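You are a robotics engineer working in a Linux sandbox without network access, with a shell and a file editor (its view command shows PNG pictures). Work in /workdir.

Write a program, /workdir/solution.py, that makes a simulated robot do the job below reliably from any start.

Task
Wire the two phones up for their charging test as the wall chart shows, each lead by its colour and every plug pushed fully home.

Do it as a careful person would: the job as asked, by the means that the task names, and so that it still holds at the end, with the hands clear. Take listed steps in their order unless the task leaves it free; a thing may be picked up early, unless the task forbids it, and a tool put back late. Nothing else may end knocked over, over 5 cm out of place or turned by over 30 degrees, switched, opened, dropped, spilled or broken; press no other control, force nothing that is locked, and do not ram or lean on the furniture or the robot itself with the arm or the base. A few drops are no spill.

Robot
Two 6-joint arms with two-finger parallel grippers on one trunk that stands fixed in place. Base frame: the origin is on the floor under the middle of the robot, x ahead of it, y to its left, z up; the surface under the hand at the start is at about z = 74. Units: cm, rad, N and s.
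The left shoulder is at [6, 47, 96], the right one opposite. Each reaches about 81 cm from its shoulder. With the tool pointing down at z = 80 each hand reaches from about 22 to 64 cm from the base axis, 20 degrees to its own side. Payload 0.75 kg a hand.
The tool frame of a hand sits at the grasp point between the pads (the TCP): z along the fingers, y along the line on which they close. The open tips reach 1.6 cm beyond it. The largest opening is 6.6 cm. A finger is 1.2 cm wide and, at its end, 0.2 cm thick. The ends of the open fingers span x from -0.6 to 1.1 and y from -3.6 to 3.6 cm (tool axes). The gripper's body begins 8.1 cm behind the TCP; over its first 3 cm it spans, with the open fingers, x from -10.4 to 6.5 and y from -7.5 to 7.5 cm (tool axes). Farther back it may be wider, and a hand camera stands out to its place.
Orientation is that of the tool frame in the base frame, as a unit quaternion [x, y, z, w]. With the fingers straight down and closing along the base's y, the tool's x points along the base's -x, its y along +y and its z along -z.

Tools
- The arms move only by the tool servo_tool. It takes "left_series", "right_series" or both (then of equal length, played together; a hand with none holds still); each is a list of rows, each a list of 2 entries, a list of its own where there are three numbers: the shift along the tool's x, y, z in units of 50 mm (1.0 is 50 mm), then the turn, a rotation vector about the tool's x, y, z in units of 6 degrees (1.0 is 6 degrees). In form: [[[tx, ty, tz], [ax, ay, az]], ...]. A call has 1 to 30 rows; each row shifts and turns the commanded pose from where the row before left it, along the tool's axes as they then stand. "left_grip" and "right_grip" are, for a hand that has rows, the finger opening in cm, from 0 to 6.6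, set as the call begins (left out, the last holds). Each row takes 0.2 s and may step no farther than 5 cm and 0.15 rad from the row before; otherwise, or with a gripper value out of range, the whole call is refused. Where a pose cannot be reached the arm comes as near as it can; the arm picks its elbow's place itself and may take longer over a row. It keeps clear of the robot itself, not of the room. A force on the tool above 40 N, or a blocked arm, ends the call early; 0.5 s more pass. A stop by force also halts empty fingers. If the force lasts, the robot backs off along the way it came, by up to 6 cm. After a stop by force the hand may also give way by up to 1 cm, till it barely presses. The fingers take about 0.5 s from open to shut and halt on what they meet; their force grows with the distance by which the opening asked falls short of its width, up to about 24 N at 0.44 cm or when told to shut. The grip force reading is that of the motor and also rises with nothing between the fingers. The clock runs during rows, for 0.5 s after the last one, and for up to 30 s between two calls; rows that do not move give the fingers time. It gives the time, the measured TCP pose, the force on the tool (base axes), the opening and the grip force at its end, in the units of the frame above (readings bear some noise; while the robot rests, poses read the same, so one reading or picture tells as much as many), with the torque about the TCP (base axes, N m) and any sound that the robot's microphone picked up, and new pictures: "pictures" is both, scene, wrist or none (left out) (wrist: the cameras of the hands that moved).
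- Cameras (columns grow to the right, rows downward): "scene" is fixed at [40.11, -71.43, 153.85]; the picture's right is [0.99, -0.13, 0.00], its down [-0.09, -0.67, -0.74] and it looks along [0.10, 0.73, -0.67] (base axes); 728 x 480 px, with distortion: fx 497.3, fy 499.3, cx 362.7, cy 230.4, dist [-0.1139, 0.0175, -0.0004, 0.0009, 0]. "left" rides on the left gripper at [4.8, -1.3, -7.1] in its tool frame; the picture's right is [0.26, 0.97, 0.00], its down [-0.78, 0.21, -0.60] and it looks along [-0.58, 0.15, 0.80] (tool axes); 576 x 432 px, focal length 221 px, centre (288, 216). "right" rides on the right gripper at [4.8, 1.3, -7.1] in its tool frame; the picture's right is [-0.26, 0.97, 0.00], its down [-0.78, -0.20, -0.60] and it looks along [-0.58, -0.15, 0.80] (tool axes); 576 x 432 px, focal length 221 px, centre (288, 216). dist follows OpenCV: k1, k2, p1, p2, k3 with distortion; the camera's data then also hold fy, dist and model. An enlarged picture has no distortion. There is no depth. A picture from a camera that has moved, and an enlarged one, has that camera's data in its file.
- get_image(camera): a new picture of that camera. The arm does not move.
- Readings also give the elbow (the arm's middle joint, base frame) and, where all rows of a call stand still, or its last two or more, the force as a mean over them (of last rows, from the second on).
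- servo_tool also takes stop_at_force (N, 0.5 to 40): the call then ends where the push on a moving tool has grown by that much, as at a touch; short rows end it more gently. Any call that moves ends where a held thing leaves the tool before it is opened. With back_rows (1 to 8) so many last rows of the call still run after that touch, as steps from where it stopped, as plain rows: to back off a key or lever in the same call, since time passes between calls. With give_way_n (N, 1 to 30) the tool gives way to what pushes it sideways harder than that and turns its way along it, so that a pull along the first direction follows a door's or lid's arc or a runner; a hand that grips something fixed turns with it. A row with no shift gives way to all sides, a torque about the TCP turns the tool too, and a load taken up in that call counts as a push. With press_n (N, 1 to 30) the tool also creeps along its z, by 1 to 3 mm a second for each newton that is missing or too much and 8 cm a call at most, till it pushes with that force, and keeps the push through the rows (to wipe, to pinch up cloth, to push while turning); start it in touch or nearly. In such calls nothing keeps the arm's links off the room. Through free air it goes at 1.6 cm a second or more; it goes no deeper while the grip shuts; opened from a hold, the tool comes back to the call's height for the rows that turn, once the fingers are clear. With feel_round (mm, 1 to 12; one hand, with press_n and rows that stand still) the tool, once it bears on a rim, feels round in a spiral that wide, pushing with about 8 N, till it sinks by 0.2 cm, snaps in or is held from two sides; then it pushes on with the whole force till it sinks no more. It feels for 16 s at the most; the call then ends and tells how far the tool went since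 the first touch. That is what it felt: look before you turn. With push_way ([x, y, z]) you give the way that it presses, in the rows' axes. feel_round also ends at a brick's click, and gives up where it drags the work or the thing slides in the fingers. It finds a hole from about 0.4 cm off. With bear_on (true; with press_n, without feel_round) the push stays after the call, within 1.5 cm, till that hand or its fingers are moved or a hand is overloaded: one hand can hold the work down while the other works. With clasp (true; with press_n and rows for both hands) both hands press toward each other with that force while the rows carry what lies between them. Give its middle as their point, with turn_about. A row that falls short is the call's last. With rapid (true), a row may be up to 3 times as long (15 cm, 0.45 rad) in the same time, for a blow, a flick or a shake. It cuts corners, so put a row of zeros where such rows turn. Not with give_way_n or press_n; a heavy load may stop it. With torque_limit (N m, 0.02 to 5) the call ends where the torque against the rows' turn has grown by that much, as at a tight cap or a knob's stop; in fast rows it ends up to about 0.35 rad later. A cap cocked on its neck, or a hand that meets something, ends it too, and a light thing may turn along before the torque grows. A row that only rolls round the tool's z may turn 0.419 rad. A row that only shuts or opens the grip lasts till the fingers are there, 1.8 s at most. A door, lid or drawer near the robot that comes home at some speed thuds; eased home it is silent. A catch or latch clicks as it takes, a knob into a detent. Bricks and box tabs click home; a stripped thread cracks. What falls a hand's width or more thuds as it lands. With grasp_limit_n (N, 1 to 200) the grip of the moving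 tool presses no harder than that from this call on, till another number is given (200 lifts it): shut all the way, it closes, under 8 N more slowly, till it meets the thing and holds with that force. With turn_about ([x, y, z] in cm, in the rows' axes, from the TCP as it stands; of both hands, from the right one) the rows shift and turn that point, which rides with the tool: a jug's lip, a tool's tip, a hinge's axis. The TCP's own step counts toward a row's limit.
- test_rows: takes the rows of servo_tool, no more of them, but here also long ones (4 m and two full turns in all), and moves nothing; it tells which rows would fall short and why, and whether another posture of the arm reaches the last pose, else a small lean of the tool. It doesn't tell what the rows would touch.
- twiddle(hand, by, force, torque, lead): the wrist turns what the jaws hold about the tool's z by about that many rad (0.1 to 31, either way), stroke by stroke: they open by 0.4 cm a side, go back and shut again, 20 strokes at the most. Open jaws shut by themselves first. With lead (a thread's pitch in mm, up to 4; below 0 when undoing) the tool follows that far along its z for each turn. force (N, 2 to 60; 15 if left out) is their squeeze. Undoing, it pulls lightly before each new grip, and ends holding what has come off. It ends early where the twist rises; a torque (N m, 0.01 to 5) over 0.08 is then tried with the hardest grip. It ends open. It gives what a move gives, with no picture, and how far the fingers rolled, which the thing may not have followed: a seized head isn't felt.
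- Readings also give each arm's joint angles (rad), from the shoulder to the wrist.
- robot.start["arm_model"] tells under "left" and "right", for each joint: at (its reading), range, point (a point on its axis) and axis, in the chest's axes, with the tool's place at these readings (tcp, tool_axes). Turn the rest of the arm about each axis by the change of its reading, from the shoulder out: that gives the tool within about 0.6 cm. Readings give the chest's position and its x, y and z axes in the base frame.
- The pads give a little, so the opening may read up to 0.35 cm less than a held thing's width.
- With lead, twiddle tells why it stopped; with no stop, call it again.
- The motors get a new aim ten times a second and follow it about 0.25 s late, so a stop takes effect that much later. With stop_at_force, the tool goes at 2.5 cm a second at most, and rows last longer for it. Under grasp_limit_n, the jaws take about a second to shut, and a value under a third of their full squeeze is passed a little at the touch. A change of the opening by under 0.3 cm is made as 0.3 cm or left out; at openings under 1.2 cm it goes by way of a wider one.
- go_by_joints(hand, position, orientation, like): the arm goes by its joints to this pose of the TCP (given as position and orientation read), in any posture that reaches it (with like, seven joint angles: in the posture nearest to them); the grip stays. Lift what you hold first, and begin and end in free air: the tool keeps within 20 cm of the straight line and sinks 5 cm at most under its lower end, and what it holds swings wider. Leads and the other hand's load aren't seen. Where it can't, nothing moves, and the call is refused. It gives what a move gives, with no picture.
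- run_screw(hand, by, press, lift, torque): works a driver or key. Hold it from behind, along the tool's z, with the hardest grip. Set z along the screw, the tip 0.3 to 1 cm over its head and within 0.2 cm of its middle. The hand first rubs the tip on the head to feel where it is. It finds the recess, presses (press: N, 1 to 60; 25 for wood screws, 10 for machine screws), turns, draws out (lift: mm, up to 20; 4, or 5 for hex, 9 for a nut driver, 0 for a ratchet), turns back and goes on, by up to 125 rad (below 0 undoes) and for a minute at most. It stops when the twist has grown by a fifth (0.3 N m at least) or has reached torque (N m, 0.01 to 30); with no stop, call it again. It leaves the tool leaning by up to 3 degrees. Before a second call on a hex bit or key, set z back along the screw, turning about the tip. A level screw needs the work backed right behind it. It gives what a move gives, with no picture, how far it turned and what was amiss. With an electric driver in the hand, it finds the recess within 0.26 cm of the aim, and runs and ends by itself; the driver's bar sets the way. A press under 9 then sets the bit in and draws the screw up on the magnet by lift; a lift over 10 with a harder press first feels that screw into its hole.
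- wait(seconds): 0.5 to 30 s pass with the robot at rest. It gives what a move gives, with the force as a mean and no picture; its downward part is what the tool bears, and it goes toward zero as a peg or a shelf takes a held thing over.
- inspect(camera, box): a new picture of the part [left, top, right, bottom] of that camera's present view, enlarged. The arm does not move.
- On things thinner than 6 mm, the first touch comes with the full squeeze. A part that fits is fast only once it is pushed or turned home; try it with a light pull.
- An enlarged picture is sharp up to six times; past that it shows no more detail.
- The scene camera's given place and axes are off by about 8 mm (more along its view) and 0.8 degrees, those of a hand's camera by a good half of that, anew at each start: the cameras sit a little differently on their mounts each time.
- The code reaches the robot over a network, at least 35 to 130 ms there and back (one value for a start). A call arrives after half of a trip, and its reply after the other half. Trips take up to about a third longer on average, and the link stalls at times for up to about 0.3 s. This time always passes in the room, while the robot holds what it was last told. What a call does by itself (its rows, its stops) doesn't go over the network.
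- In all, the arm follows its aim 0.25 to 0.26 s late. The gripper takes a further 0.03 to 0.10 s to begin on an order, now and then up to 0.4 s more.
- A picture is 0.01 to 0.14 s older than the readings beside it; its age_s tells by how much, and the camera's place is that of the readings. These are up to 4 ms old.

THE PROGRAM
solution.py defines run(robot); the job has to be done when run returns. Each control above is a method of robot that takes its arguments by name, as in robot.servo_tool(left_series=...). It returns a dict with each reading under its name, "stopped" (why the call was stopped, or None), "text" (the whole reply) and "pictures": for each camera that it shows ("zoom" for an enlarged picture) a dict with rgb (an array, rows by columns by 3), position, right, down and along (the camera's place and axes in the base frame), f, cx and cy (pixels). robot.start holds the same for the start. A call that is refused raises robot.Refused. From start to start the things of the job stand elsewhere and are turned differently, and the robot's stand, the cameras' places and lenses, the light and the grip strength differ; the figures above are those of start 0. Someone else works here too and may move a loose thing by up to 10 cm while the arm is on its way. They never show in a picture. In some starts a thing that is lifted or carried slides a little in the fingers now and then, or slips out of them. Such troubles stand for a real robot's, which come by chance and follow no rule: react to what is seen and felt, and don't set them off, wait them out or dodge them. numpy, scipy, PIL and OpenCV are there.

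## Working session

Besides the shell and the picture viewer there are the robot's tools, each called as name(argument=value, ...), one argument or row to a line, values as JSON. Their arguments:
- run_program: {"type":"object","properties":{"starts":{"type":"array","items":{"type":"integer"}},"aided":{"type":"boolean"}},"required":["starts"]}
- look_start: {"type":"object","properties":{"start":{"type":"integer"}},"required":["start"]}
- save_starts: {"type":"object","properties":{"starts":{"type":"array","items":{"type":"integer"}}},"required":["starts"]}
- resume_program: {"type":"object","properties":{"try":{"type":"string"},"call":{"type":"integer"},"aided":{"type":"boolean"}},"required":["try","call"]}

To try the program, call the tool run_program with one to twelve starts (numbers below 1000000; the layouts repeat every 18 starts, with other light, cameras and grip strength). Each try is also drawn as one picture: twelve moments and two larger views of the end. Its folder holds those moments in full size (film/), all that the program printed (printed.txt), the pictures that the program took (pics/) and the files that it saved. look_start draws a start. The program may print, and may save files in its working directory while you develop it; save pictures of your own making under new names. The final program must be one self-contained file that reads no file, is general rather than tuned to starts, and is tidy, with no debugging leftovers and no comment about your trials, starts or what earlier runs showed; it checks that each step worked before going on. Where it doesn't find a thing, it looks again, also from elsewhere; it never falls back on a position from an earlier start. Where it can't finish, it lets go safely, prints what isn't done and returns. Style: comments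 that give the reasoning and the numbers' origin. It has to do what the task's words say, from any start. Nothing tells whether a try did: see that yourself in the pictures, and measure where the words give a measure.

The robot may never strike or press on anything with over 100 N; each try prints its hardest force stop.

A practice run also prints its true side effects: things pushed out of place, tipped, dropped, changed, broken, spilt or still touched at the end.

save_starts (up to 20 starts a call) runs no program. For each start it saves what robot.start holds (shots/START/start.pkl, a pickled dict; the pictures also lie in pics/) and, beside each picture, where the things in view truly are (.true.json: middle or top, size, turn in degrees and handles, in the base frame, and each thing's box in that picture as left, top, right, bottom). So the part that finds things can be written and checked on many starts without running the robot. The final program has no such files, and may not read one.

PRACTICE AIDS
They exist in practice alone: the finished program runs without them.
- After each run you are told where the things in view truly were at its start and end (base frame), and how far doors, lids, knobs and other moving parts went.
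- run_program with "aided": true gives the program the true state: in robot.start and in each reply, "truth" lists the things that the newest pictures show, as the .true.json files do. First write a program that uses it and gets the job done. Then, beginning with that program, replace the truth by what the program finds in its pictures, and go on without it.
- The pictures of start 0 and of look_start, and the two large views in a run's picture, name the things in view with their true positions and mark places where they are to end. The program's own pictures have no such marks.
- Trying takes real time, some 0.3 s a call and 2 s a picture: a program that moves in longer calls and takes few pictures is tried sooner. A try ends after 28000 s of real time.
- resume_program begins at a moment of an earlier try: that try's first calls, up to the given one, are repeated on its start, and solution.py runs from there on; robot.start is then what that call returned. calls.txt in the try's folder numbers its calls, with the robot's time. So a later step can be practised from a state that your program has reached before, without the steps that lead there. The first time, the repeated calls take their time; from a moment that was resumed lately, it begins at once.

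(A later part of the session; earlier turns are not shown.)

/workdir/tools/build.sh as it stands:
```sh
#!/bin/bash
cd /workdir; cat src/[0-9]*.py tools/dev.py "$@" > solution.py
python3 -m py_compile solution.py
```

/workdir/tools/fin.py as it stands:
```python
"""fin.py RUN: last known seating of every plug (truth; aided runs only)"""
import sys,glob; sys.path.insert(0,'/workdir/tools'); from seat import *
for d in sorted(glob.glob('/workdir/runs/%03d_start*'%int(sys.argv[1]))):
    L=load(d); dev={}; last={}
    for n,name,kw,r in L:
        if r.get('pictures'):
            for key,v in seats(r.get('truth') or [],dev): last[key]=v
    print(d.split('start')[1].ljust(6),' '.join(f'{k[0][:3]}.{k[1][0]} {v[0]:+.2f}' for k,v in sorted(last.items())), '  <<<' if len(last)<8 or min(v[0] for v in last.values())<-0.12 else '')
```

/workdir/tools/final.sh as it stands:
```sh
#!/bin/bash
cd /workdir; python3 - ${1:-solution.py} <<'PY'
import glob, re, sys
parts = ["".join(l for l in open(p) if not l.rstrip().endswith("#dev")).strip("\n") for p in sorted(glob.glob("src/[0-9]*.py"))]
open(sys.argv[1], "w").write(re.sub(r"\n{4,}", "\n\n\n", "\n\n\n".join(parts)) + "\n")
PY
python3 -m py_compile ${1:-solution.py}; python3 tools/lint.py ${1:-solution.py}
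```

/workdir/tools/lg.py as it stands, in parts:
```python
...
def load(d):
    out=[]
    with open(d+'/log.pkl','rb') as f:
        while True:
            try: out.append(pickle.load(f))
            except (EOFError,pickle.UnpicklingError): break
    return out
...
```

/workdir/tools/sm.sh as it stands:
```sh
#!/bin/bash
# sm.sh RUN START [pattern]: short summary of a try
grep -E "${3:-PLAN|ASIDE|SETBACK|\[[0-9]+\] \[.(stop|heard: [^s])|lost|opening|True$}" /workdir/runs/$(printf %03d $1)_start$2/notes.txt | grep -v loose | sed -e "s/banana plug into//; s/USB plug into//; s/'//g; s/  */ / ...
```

```bash
cd /workdir && for s in 5412 9002 9014; do echo == $s; grep go_by runs/050_start$s/calls.txt | tr '\n' ';'; echo; bash tools/sm.sh 50 $s 'SETBACK|MISS|stop|reach' | head -5; done; python3 tools/fin.py 50; python3 - <<'EOF'
import pickle
f=open('runs/050_start5412/log.pkl','rb')
for k in range(6):
    n,name,kw,d=pickle.load(f); print(n,name,d.get('left_position'),d.get('left_joint angles'),d.get('stopped'),d.get('text','')[:200].replace('\n',' | ') if name=='go_by_joints' else '')
EOF
```

```text
== 5412
2 5.1 s go_by_joints;
 [295] ["right hand out of reach, approached as far as the arm can: row 4 (row 4: the arm cant take that pose from thi"]
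== 9002
1 1.5 s go_by_joints;2 3.9 s go_by_joints;6 8.9 s go_by_joints;
== 9014
1 2.3 s go_by_joints;2 3.6 s go_by_joints;6 8.2 s go_by_joints;8 11.8 s go_by_joints;
5412   bla.m +0.01 bla.s -0.03 blu.h -0.01 blu.m -0.02 red.m +0.05 red.s +0.03 whi.h -0.05 whi.m +0.05 
9002   bla.m +0.05 bla.s -0.10 blu.h -0.04 blu.m -0.05 red.m +0.05 red.s -0.04 whi.h -0.05 whi.m +0.05 
9014   bla.m -0.05 bla.s +0.05 blu.h -0.10 blu.m +0.00 red.m -0.06 red.s +0.05 whi.h -0.00 whi.m -0.07 
0 start [35.31, -0.46, 98.2] [1.018, 1.007, 0.0, 0.18, 0.0, 1.983, 1.011] None 
1 servo_tool [35.33, -0.45, 98.14] [1.018, 1.004, 0.0, 0.192, 0.0, 1.977, 1.011] None 
2 go_by_joints [27.96, 37.81, 103.65] [0.398, -0.384, 0.0, 2.035, -0.002, 1.51, 0.393] None clock: 5.1 | left_position: [27.96, 37.81, 103.65] | left_orientation: [0.002, 1.0, 0.004, -0.009] | left_wrist_force: [3.6, -2.8, 0.2] | left_torque: [0.0, 0.02, 0.08] | left_grip_width: 6.6 | left_grip_force: 0
3 servo_tool [36.59, 11.95, 96.22] [1.051, 0.234, 0.0, 1.693, -0.567, 1.021, 1.3] None 
4 get_image None None None 
5 servo_tool [39.43, -4.15, 90.2] [1.154, 0.684, 0.0, 1.23, -0.707, 0.855, 1.206] None 
```

```bash
cd /workdir && cat > tools/around.py <<'EOF'
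import cv2,glob,os,sys,numpy as np
rows=[]
for a in sys.argv[1:]:
    run,s,n=a.split('.')
    fs=sorted(glob.glob(f'runs/{int(run):03d}_start{s}/pics/*.png'),key=lambda f:int(os.path.basename(f).split('_')[0]))
    fs=[f for f in fs if int(os.path.basename(f).split('_')[0])<=int(n)][-5:]
    ims=[cv2.resize(cv2.imread(f),(320,240)) for f in fs]
    for im,f in zip(ims,fs): cv2.putText(im,s+' '+os.path.basename(f)[:-4],(5,20),0,0.6,(0,255,255),2)
    rows.append(np.hstack(ims))
cv2.imwrite('view/a.png',np.vstack(rows))
EOF
python3 tools/around.py 46.5402.562 46.5404.198 46.5409.473 46.5410.186
```

```text
(no output)
```

View /workdir/view/a.png

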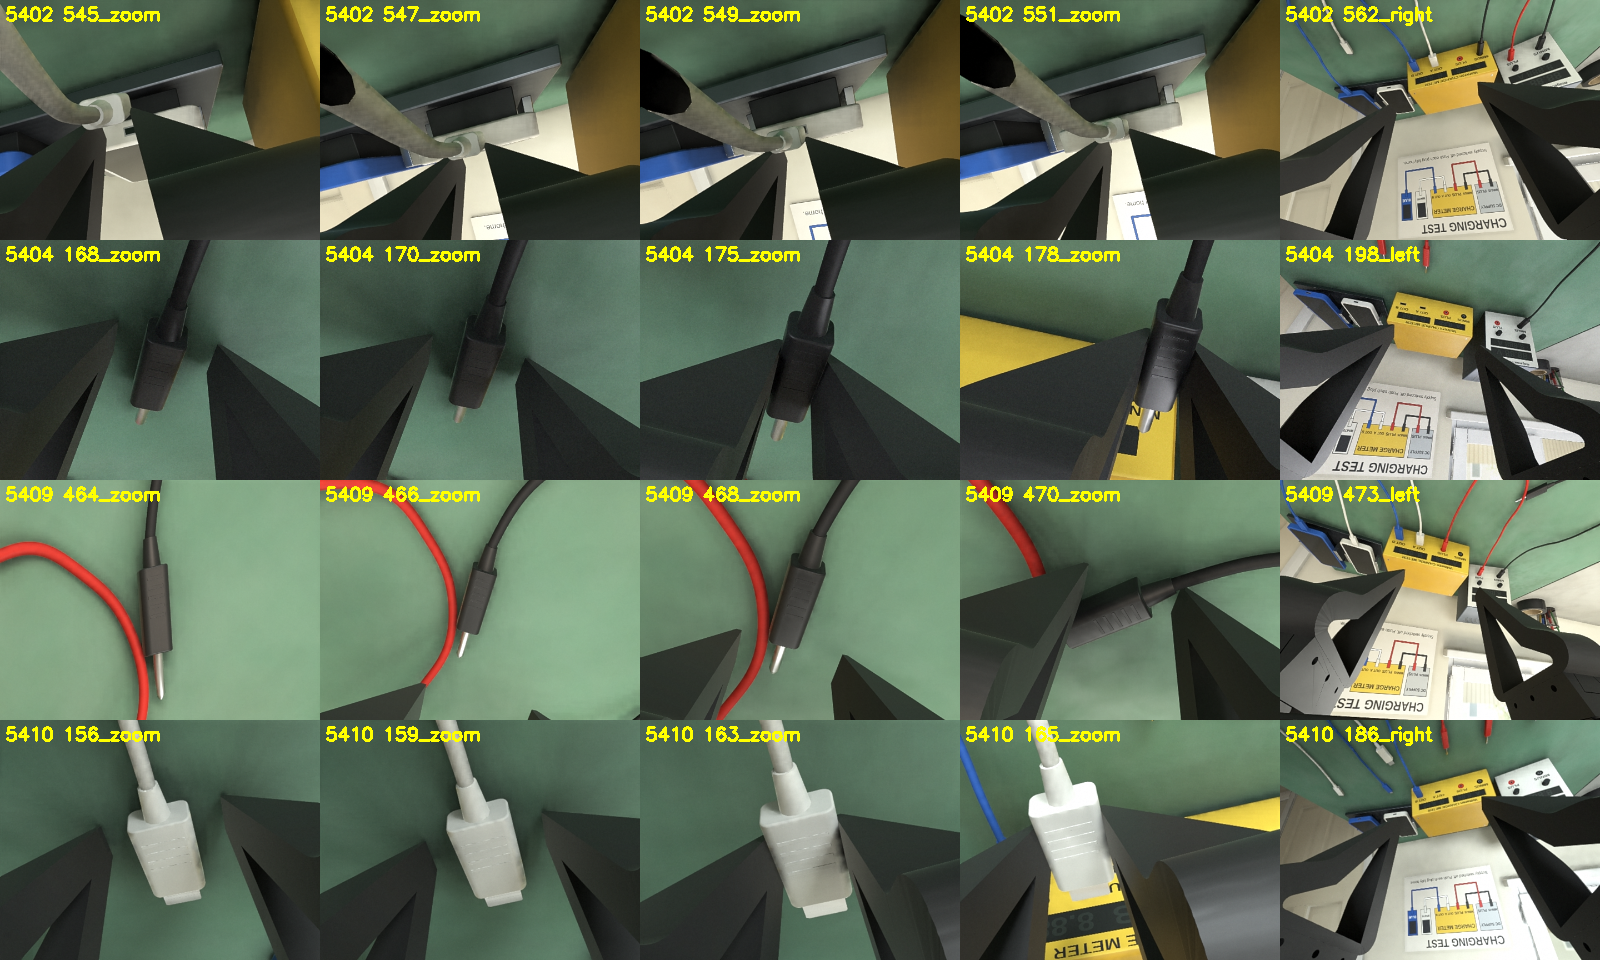

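```bash
cd /workdir && grep -B6 -A6 "^   \[295\]" runs/050_start5412/notes.txt | cut -c1-230; bash tools/build.sh; cp -r src old/src_050
```

```text
283 R ASIDE white small USB plug into holder white phone [ 44.69 -39.73  74.41] [  0.    0.  -55.9] [ 41.   -42.    74.41] [0.  0.  5.5] 64 False
286 R plug [ 44.86 -39.61  74.63] [  0.4  -0.6 -55.7] off [0.17 0.12 0.23] 1.0 96
288 R plug [ 44.92 -39.59  74.6 ] [ -0.2  -0.4 -55.6] off [ 0.06  0.02 -0.03] 0.99 91
288 R take [-0.03  0.32  2.61] [-0.02  0.31  2.6 ] [ 0.6  0.4 -0.2] [0.33 0.2  1.72]
290 R plug [ 44.93 -39.64  74.58] [ -0.4  -1.2 -55.5] off [ 0.02 -0.05 -0.02] 0.93 84
290 R take [-0.   -0.54  0.07] [ 0.   -0.54  0.05] [-0.7  0.7 -0.3] [-5.86 -2.21  7.96]
   [295] ["right hand out of reach, approached as far as the arm can: row 4 (row 4: the arm can't take that pose from thi"]
301 R loose black banana [42.48  3.22 74.09] [  2.1  -1.  -24.6] [0.96] 94 False False True
302 R loose blue small USB [ 47.65 -21.26  74.13] [-2.1  0.9 19.2] [1.0] 101 False False True
303 R loose red banana [46.8   1.46 74.27] [ 1.5  0.6 -1.8] [1.0] 101 True False True
304 R loose white small USB [ 41.33 -42.67  74.86] [  0.6   0.1 -55.2] [1.0] 92 False False True
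304 R OPTIONS [('blue', 'holder', 0)]
304 R PLAN blue small USB plug into holder blue phone 0.71 right 70 0 0.73
```

run_program(
  starts=[5402,5404,5409,5410,9010,9012,9015,9030],
  aided=true,
)

```text
start 5402: the program ran to its end; ended at 1015 s after 615 calls; force stops 0; side effects: none; picture: runs/051_start5402/film.png
truly, at the start (base frame, cm): red lead middle [29.6, 0.0, 74.3]; red banana plug middle [41.8, -2.6, 74.5], turned -121.0 degrees; red banana plug middle [37.7, -9.5, 74.5], turned -121.0 degrees; black lead middle [34.0, 10.6, 74.3]; black banana plug middle [46.4, 11.9, 74.5], turned -103.0 degrees; black banana plug middle [44.7, 4.1, 74.5], turned -103.0 degrees; blue lead middle [27.1, -17.4, 74.2]; blue wide usb plug middle [39.0, -15.1, 74.5], turned -99.0 degrees; blue small usb plug middle [37.8, -23.0, 74.4], turned -99.0 degrees; white lead middle [30.0, -33.2, 74.2]; white wide usb plug middle [41.6, -29.6, 74.5], turned -92.0 degrees; white small usb plug middle [41.3, -37.6, 74.4], turned -92.0 degrees; charge meter middle [58.0, -9.5, 78.8], turned -90.0 degrees; phone holder middle [61.3, -33.0, 76.3], turned -98.0 degrees; bench supply middle [63.8, 11.0, 81.5], turned -77.0 degrees
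truly, at the end (base frame, cm): red lead middle [40.7, 0.6, 76.6]; red banana plug middle [54.1, 5.7, 78.0], turned -77.0 degrees; red banana plug middle [50.0, -6.5, 78.0], turned -90.0 degrees; black lead middle [40.0, 4.9, 76.0]; black banana plug middle [52.8, 11.5, 78.0], turned -77.0 degrees; black banana plug middle [50.0, -2.0, 78.0], turned -91.0 degrees; blue lead middle [40.3, -27.1, 76.0]; blue wide usb plug middle [49.7, -17.0, 78.0], turned -90.0 degrees; blue small usb plug middle [51.6, -37.1, 78.0], turned -100.0 degrees; white lead middle [40.6, -19.8, 76.1]; white wide usb plug middle [49.7, -12.3, 78.0], turned -90.0 degrees; white small usb plug middle [53.2, -26.3, 78.0], turned -98.0 degrees; phone holder middle [61.3, -33.0, 76.3], turned -98.0 degrees

start 5404: the program ran to its end; ended at 826 s after 515 calls; force stops 0; side effects: none; picture: runs/051_start5404/film.png
truly, at the start (base frame, cm): red lead middle [32.7, 2.5, 74.3]; red banana plug middle [44.2, 7.4, 74.5], turned -86.0 degrees; red banana plug middle [44.8, -0.6, 74.5], turned -86.0 degrees; black lead middle [27.1, 24.6, 74.3]; black banana plug middle [39.6, 24.0, 74.5], turned -112.0 degrees; black banana plug middle [36.6, 16.6, 74.5], turned -112.0 degrees; blue lead middle [30.3, -2.7, 74.3]; blue wide usb plug middle [40.9, 3.3, 74.5], turned -80.0 degrees; blue small usb plug middle [42.3, -4.6, 74.4], turned -80.0 degrees; white lead middle [28.9, -18.2, 74.2]; white wide usb plug middle [40.3, -14.3, 74.5], turned -91.0 degrees; white small usb plug middle [40.3, -22.3, 74.4], turned -90.0 degrees; bench supply middle [60.8, 31.3, 81.5], turned -83.0 degrees; phone holder middle [64.6, -13.2, 76.3], turned -85.0 degrees; charge meter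 middle [59.8, 11.3, 78.8], turned -86.0 degrees
truly, at the end (base frame, cm): red lead middle [39.6, 19.6, 76.1]; red banana plug middle [50.6, 27.1, 78.0], turned -83.0 degrees; red banana plug middle [51.6, 13.8, 78.0], turned -86.0 degrees; black lead middle [39.3, 24.7, 76.0]; black banana plug middle [49.9, 33.1, 78.0], turned -83.0 degrees; black banana plug middle [51.3, 18.3, 78.0], turned -86.0 degrees; blue lead middle [44.2, -9.2, 76.0]; blue wide usb plug middle [51.9, 3.3, 78.0], turned -85.0 degrees; blue small usb plug middle [56.2, -19.3, 78.0], turned -87.0 degrees; white lead middle [42.8, -1.7, 76.1]; white wide usb plug middle [51.6, 8.0, 78.0], turned -86.0 degrees; bench supply middle [60.8, 31.3, 81.5], turned -83.0 degrees

start 5409: the program ran to its end; ended at 893 s after 553 calls; force stops 0; side effects: none; picture: runs/051_start5409/film.png
truly, at the start (base frame, cm): red lead middle [34.3, 10.0, 74.3]; red banana plug middle [46.5, 12.7, 74.5], turned -96.0 degrees; red banana plug middle [45.6, 4.8, 74.5], turned -96.0 degrees; black lead middle [25.3, 27.8, 74.3]; black banana plug middle [36.1, 34.2, 74.5], turned -78.0 degrees; black banana plug middle [37.7, 26.3, 74.5], turned -78.0 degrees; blue lead middle [27.2, -0.2, 74.2]; blue wide usb plug middle [39.1, 2.3, 74.5], turned -98.0 degrees; blue small usb plug middle [38.0, -5.6, 74.4], turned -98.0 degrees; white lead middle [28.0, -18.9, 74.2]; white wide usb plug middle [38.8, -13.4, 74.5], turned -82.0 degrees; white small usb plug middle [39.9, -21.3, 74.4], turned -82.0 degrees; charge meter middle [59.2, 11.1, 78.8], turned -89.0 degrees; phone holder middle [65.4, -14.3, 76.3], turned -94.0 degrees; bench supply middle [66.7, 31.6, 81.5],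 turned -79.0 degrees
truly, at the end (base frame, cm): red lead middle [43.6, 20.2, 78.5]; red banana plug middle [56.8, 26.6, 78.0], turned -79.0 degrees; red banana plug middle [51.2, 14.0, 78.0], turned -89.0 degrees; black lead middle [42.2, 26.3, 76.1]; black banana plug middle [55.7, 32.5, 78.0], turned -79.0 degrees; black banana plug middle [51.1, 18.5, 78.0], turned -89.0 degrees; blue lead middle [43.7, -8.7, 76.0]; blue wide usb plug middle [51.1, 3.5, 78.0], turned -88.0 degrees; blue small usb plug middle [56.1, -19.1, 78.0], turned -96.0 degrees; white lead middle [43.5, -1.0, 76.1]; white wide usb plug middle [51.0, 8.2, 78.0], turned -88.0 degrees; white small usb plug middle [56.9, -8.2, 78.0], turned -94.0 degrees

start 5410: the program ran to its end; ended at 947 s after 601 calls; force stops 0; side effects: none; picture: runs/051_start5410/film.png
truly, at the start (base frame, cm): red lead middle [33.1, -4.9, 74.4]; red banana plug middle [45.0, -1.0, 74.5], turned -88.0 degrees; red banana plug middle [44.9, -9.0, 74.5], turned -91.0 degrees; black lead middle [31.9, 3.2, 74.4]; black banana plug middle [39.6, 13.0, 74.5], turned -55.0 degrees; black banana plug middle [43.9, 6.2, 74.5], turned -59.0 degrees; blue lead middle [39.6, -24.8, 74.2]; blue wide usb plug middle [49.6, -18.1, 74.5], turned -76.0 degrees; blue small usb plug middle [51.6, -25.8, 74.4], turned -76.0 degrees; white lead middle [37.1, -40.4, 74.2]; white wide usb plug middle [46.1, -32.3, 74.5], turned -67.0 degrees; white small usb plug middle [49.2, -39.6, 74.4], turned -67.0 degrees; bench supply middle [65.6, 9.9, 81.5], turned -81.0 degrees; charge meter middle [60.6, -10.0, 78.8], turned -90.0 degrees; phone holder middle [65.0, -34.0, 76.3], turned -99.0 degrees
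truly, at the end (base frame, cm): red lead middle [42.7, -0.1, 76.3]; red banana plug middle [55.6, 5.4, 78.0], turned -81.0 degrees; red banana plug middle [52.6, -7.0, 78.0], turned -90.0 degrees; black lead middle [42.4, 3.4, 76.0]; black banana plug middle [54.7, 11.3, 78.0], turned -82.0 degrees; black banana plug middle [52.6, -2.5, 78.0], turned -90.0 degrees; blue lead middle [43.5, -28.0, 76.0]; blue wide usb plug middle [52.3, -17.6, 78.0], turned -89.0 degrees; blue small usb plug middle [55.3, -38.1, 78.0], turned -100.0 degrees; white lead middle [43.9, -20.9, 76.2]; white wide usb plug middle [52.3, -12.8, 78.0], turned -90.0 degrees; white small usb plug middle [57.0, -27.3, 78.0], turned -99.0 degrees

start 9010: the program ran to its end; ended at 937 s after 588 calls; force stops 0; side effects: none; picture: runs/051_start9010/film.png
truly, at the start (base frame, cm): red lead middle [33.1, -4.9, 74.4]; red banana plug middle [45.0, -1.0, 74.5], turned -88.0 degrees; red banana plug middle [44.9, -9.0, 74.5], turned -91.0 degrees; black lead middle [31.9, 3.2, 74.4]; black banana plug middle [39.6, 13.0, 74.5], turned -55.0 degrees; black banana plug middle [43.9, 6.2, 74.5], turned -59.0 degrees; blue lead middle [39.6, -24.8, 74.2]; blue wide usb plug middle [49.6, -18.1, 74.5], turned -76.0 degrees; blue small usb plug middle [51.6, -25.8, 74.4], turned -76.0 degrees; white lead middle [37.1, -40.4, 74.2]; white wide usb plug middle [46.1, -32.3, 74.5], turned -67.0 degrees; white small usb plug middle [49.2, -39.6, 74.4], turned -67.0 degrees; charge meter middle [60.6, -10.0, 78.8], turned -90.0 degrees; phone holder middle [65.0, -34.0, 76.3], turned -99.0 degrees
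truly, at the end (base frame, cm): red lead middle [42.7, -0.1, 76.3]; red banana plug middle [55.6, 5.4, 78.0], turned -82.0 degrees; red banana plug middle [52.6, -7.0, 78.0], turned -90.0 degrees; black lead middle [42.4, 3.4, 76.0]; black banana plug middle [54.7, 11.3, 78.0], turned -81.0 degrees; black banana plug middle [52.6, -2.5, 78.0], turned -90.0 degrees; blue lead middle [43.5, -28.0, 76.0]; blue wide usb plug middle [52.3, -17.5, 78.0], turned -90.0 degrees; blue small usb plug middle [55.3, -38.1, 78.0], turned -100.0 degrees; white lead middle [43.9, -21.0, 76.2]; white wide usb plug middle [52.3, -12.9, 78.0], turned -89.0 degrees; white small usb plug middle [57.0, -27.3, 78.0], turned -98.0 degrees

start 9012: the program ran to its end; ended at 905 s after 545 calls; force stops 0; side effects: none; picture: runs/051_start9012/film.png
truly, at the start (base frame, cm): red lead middle [33.3, 0.8, 74.3]; red banana plug middle [45.8, 1.4, 74.5], turned -106.0 degrees; red banana plug middle [43.6, -6.3, 74.5], turned -106.0 degrees; black lead middle [30.2, 15.2, 74.3]; black banana plug middle [42.6, 13.4, 74.5], turned -117.0 degrees; black banana plug middle [38.9, 6.3, 74.5], turned -117.0 degrees; blue lead middle [34.3, -22.0, 74.2]; blue wide usb plug middle [43.5, -14.2, 74.5], turned -69.0 degrees; blue small usb plug middle [46.4, -21.6, 74.4], turned -69.0 degrees; white lead middle [32.0, -38.4, 74.2]; white wide usb plug middle [42.7, -32.9, 74.5], turned -82.0 degrees; white small usb plug middle [43.9, -40.8, 74.4], turned -82.0 degrees; charge meter middle [57.7, -8.6, 78.8], turned -88.0 degrees; bench supply middle [61.3, 13.0, 81.5], turned -79.0 degrees; phone holder middle [63.2, -33.1, 76.3], turned -85.0 degrees
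truly, at the end (base frame, cm): red lead middle [40.3, -1.6, 77.1]; red banana plug middle [51.5, 8.0, 78.0], turned -78.0 degrees; red banana plug middle [49.6, -5.9, 78.0], turned -88.0 degrees; black lead middle [38.6, 5.8, 76.0]; black banana plug middle [50.3, 13.9, 78.0], turned -79.0 degrees; black banana plug middle [49.4, -1.4, 78.0], turned -88.0 degrees; blue lead middle [42.5, -29.1, 76.0]; blue wide usb plug middle [49.6, -16.4, 78.0], turned -88.0 degrees; blue small usb plug middle [54.8, -39.3, 78.0], turned -87.0 degrees; white lead middle [41.1, -21.1, 76.1]; white wide usb plug middle [49.5, -11.7, 78.0], turned -87.0 degrees; white small usb plug middle [53.8, -28.4, 78.1], turned -84.0 degrees

start 9015: the program ran to its end; ended at 896 s after 570 calls; force stops 0; side effects: none; picture: runs/051_start9015/film.png
truly, at the start (base frame, cm): red lead middle [33.8, -12.0, 74.3]; red banana plug middle [42.3, -2.9, 74.5], turned -62.0 degrees; red banana plug middle [46.1, -9.9, 74.5], turned -62.0 degrees; black lead middle [33.0, 3.5, 74.3]; black banana plug middle [41.7, 12.4, 74.5], turned -63.0 degrees; black banana plug middle [45.4, 5.3, 74.5], turned -63.0 degrees; blue lead middle [28.7, -24.7, 74.2]; blue wide usb plug middle [38.7, -18.0, 74.5], turned -76.0 degrees; blue small usb plug middle [40.7, -25.8, 74.4], turned -76.0 degrees; white lead middle [26.2, -43.9, 74.2]; white wide usb plug middle [33.4, -34.2, 74.5], turned -56.0 degrees; white small usb plug middle [37.9, -40.8, 74.4], turned -56.0 degrees; charge meter middle [58.0, -9.5, 78.8], turned -90.0 degrees; phone holder middle [57.4, -32.8, 76.3], turned -92.0 degrees; bench supply middle [68.0, 9.1, 81.5], turned -92.0 degrees
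truly, at the end (base frame, cm): red lead middle [42.6, 2.1, 76.3]; red banana plug middle [57.2, 6.5, 78.0], turned -92.0 degrees; red banana plug middle [50.0, -6.5, 78.0], turned -90.0 degrees; black lead middle [43.0, 7.5, 76.0]; black banana plug middle [57.5, 12.5, 78.0], turned -92.0 degrees; black banana plug middle [50.0, -2.0, 78.0], turned -90.0 degrees; blue lead middle [38.7, -27.0, 76.0]; blue wide usb plug middle [49.7, -17.0, 78.0], turned -90.0 degrees; blue small usb plug middle [48.2, -37.9, 78.0], turned -94.0 degrees; white lead middle [38.3, -18.7, 76.2]; white wide usb plug middle [49.7, -12.3, 78.0], turned -90.0 degrees; white small usb plug middle [48.6, -27.0, 78.1], turned -92.0 degrees; phone holder middle [57.4, -32.8, 76.3], turned -92.0 degrees

start 9030: the program ran to its end; ended at 885 s after 564 calls; force stops 0; side effects: none; picture: runs/051_start9030/film.png
truly, at the start (base frame, cm): red lead middle [33.3, 0.8, 74.3]; red banana plug middle [45.8, 1.4, 74.5], turned -106.0 degrees; red banana plug middle [43.6, -6.3, 74.5], turned -106.0 degrees; black lead middle [30.2, 15.2, 74.3]; black banana plug middle [42.6, 13.4, 74.5], turned -117.0 degrees; black banana plug middle [38.9, 6.3, 74.5], turned -117.0 degrees; blue lead middle [34.3, -22.0, 74.2]; blue wide usb plug middle [43.5, -14.2, 74.5], turned -69.0 degrees; blue small usb plug middle [46.4, -21.6, 74.4], turned -69.0 degrees; white lead middle [32.0, -38.4, 74.2]; white wide usb plug middle [42.7, -32.9, 74.5], turned -82.0 degrees; white small usb plug middle [43.9, -40.8, 74.4], turned -82.0 degrees; phone holder middle [63.2, -33.1, 76.3], turned -85.0 degrees; bench supply middle [61.3, 13.0, 81.5], turned -79.0 degrees; charge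 meter middle [57.7, -8.6, 78.8], turned -88.0 degrees
truly, at the end (base frame, cm): red lead middle [39.1, 0.8, 76.2]; red banana plug middle [51.5, 8.0, 78.0], turned -78.0 degrees; red banana plug middle [49.5, -5.9, 78.0], turned -88.0 degrees; black lead middle [38.6, 5.8, 76.0]; black banana plug middle [50.3, 13.9, 78.0], turned -79.0 degrees; black banana plug middle [49.4, -1.4, 78.0], turned -88.0 degrees; blue lead middle [42.5, -29.1, 75.9]; blue wide usb plug middle [49.6, -16.4, 78.0], turned -87.0 degrees; blue small usb plug middle [54.8, -39.3, 78.0], turned -87.0 degrees; white lead middle [41.1, -20.9, 76.1]; white wide usb plug middle [49.5, -11.7, 78.0], turned -87.0 degrees; white small usb plug middle [53.8, -28.4, 78.1], turned -85.0 degrees
```

```bash
cd /workdir; python3 tools/fin.py 51; for d in runs/051_*; do s=${d##*start}; echo "== $s"; bash tools/sm.sh 51 $s 'SETBACK|MISS|stop|reach|thud|left the' | head -8; done
```

```text
5402   bla.m +0.05 bla.s -0.01 blu.h -0.13 blu.m +0.05 red.m +0.05 red.s -0.04 whi.h -0.05 whi.m +0.05   <<<
5404   bla.m +0.06 bla.s +0.00 blu.h +0.00 blu.m -0.09 red.m +0.04 red.s -0.04 whi.h +0.05 whi.m -0.06 
5409   bla.m -0.02 bla.s -0.03 blu.h -0.04 blu.m +0.02 red.m +0.00 red.s -0.07 whi.h -0.00 whi.m +0.00 
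5410   bla.m -0.05 bla.s +0.05 blu.h -0.04 blu.m -0.05 red.m -0.05 red.s +0.02 whi.h -0.05 whi.m -0.05 
9010   bla.m -0.05 bla.s +0.05 blu.h -0.04 blu.m -0.05 red.m -0.05 red.s +0.02 whi.h -0.05 whi.m -0.05 
9012   bla.m +0.01 bla.s -0.03 blu.h -0.01 blu.m -0.02 red.m +0.05 red.s +0.03 whi.h -0.05 whi.m +0.05 
9015   bla.m +0.05 bla.s -0.01 blu.h -0.12 blu.m +0.05 red.m +0.05 red.s -0.10 whi.h -0.10 whi.m +0.05 
9030   bla.m +0.01 bla.s -0.03 blu.h -0.11 blu.m -0.02 red.m -0.05 red.s +0.03 whi.h -0.15 whi.m +0.05   <<<
== 5402
== 5404
== 5409
460 L SETBACK black meter MINUS the plug has been pushed aside
== 5410
86 R MISS 
154 L SETBACK white wide meter OUT A the plug has slid too far in the fingers
== 9010
145 L SETBACK white wide meter OUT A the plug has slid too far in the fingers
== 9012
== 9015
== 9030
 [399] ["right hand out of reach, approached as far as the arm can: row 3 (row 3: the arm cant take that pose from thi"]
 [417] ["right hand out of reach, approached as far as the arm can: row 4 (row 4: the arm cant take that pose from thi"]
492 R MISS 
```

```bash
cd /workdir && awk '$1+0>=118 && $1+0<=146' runs/051_start9010/notes.txt | grep -v loose | cut -c1-190; grep -E "PLAN white wide|ASIDE white wide" runs/051_start9010/notes.txt runs/051_start5410/notes.txt | cut -c1-190; grep -l "slid too far" runs/0{39,43,44,45,50,51}*/notes.txt; grep -h "white wide.*PLAN\|PLAN white wide" runs/0{39,43,45}*/notes.txt | awk '{print $(NF-4),$(NF-3),$(NF-2),$(NF-1)}' | sort -k2 | awk '{printf "%s; ",$0}'
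```

```text
119 R plug [ 46.29 -32.07  74.65] [-0.  -0.1 22.2] off [-0.13  0.07  0.17] 1.0 99
121 R plug [ 46.29 -32.06  74.71] [-0.1 -0.2 22.2] off [-0.    0.01  0.06] 1.0 97
121 R take [ 0.46 -0.07  2.66] [ 0.46 -0.08  2.67] [ 0.3 -0.4 -0.2] [1.16 0.31 1.69]
123 R plug [ 46.31 -32.05  74.72] [ 0.3 -1.1 22.4] off [0.02 0.02 0.01] 0.98 92
123 R take [-0.75  0.13  0.01] [-0.74  0.13 -0.05] [-0.1  1.8  0.1] [-10.6   -5.56  14.68]
125 R plug [ 46.31 -32.05  74.72] [ 0.  -1.  22.4] off [ 0.   -0.01  0.  ] 1.0 94
125 R take [ 0.06 -0.01  0.01] [ 0.06 -0.02  0.01] [ 0.1  0.  -0.4] [-6.9  -2.92  7.94]
129 R held change [-0.03 -0.01  0.14] [-0.9 -2.3  0.2] 0.91 68 1.6
131 R tip [-5.77 -0.37  6.69] [-0.3  0.2  0.5] (1.0, 41)
134 L hold touch [ 0.25 -0.07  0.17] [-3.57  3.67  4.06] 3.46
137 L hold [ 0.31 -0.01  0.13] [ 1.29 -1.54 19.7 ]
145 L SETBACK white wide USB plug into meter OUT A the plug has slid too far in the fingers
runs/051_start9010/notes.txt:117 R PLAN white wide USB plug into meter OUT A 0.32 right 76 0 0.63
runs/051_start9010/notes.txt:235 R PLAN white wide USB plug into meter OUT A 0.58 right 46 0 0.61
runs/051_start5410/notes.txt:122 R PLAN white wide USB plug into meter OUT A 0.32 right 76 0 0.6
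runs/051_start5410/notes.txt:252 R PLAN white wide USB plug into meter OUT A 0.58 right 46 0 0.59
runs/043_start1804/notes.txt
runs/044_start2703/notes.txt
runs/051_start5410/notes.txt
runs/051_start9010/notes.txt
0.0 None 0 0; 0.0 None 0 0; 0.0 None 0 0; 0.0 None 0 0; 0.0 None 0 0; 0.0 None 0 0; 0.0 None 0 0; 0.0 None 0 0; 0.0 None 0 0; 0.0 None 0 0; 0.0 None 0 0; 0.0 None 0 0; 0.0 None 0 0; 0.0 None 0 0; 0.0 None 0 0; 0.48 left 40 0; 0.59 left 52 0; 0.6 left 52 0; 0.79 left 52 0; 0.86 left 52 0; 0.92 left 52 0; 0.93 left 52 0; 0.97 left 52 0; 0.97 left 52 0; 0.97 left 52 0; 0.97 left 52 0; 0.41 left 58 0; 0.81 left 58 0; 0.89 left 58 0; 0.94 left 58 0; 0.55 left 64 0; 0.43 right 40 0; 0.45 right 40 0; 0.46 right 40 0; 0.46 right 40 0; 0.66 right 40 0; 0.66 right 40 0; 0.66 right 40 0; 0.39 right 46 0; 0.4 right 46 0; 0.43 right 46 0; 0.69 right 46 0; 0.75 right 46 0; 0.75 right 46 0; 0.75 right 46 0; 0.51 right 52 0; 0.53 right 52 0; 0.62 right 52 0; 0.74 right 52 0; 0.74 right 52 0; 0.84 right 52 0; 0.32 right 76 0; 
```

```bash
cd /workdir && bash tools/final.sh && diff old/final_047.py solution.py; cp solution.py old/final_052.py; md5sum solution.py
```

```text
undefined set()
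unused [] []
attrs never read set()
self-attrs undefined set()
long []
912a913,914
> STRAIGHT_ELBOW = 0.2  # its reading where the arm model reaches farthest; the joint's stop is just past that
> BENT = np.array([0.8, 0.3, 1.5, 0.0, 1.4, 0.8])  # a posture with the hand pointing down before the trunk
956c958
<         """Joint angles near `angles` that give the target, or None."""
---
>         """Joint angles near `angles` that give the target with the elbow on its bent side, or None."""
965a968
>             angles[2] = max(angles[2], STRAIGHT_ELBOW + 0.02)
1114a1118,1131
>     def fold(self, target):
>         """Go by the joints to this pose in free air. Under rows, a straight elbow may bend backward to its stop."""
>         angles = self.chain.posture(target, BENT)
>         told = target @ inverse(self.chain.slant(angles))
>         try:
>             reply = self.robot.go_by_joints(hand=self.side, position=told[:3, 3].tolist(),
>                                             orientation=Rotation.from_matrix(told[:3, :3]).as_quat().tolist(),
>                                             like=np.insert(angles, 2, 0.0).tolist())
>         except self.robot.Refused as refusal:
>             raise Setback(f"a move was refused ({refusal})") from refusal
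>         self.read(reply)
>         self.twin.read(reply)
>         self.assume(self.tool if reply["stopped"] else target)
> 
1236c1253
<         self.ready = self.joints_for(shift(35, 15 * self.sign, 98) @ hand_axes(90))
---
>         self.ready = self.chain.posture(shift(35, 15 * self.sign, 98) @ hand_axes(90), BENT)
1250c1267
<         """Back away from the devices and up, from wherever the hand is."""
---
>         """Back away from the devices and up, from wherever the hand is, to where the arm can move freely."""
1256a1274,1275
>         if self.angles[2] < STRAIGHT_ELBOW + 0.1 and self.tool[2, 3] > 92:
>             self.fold(self.parking)
8a06530215a4c45665cd7251c89c77fe  solution.py
```

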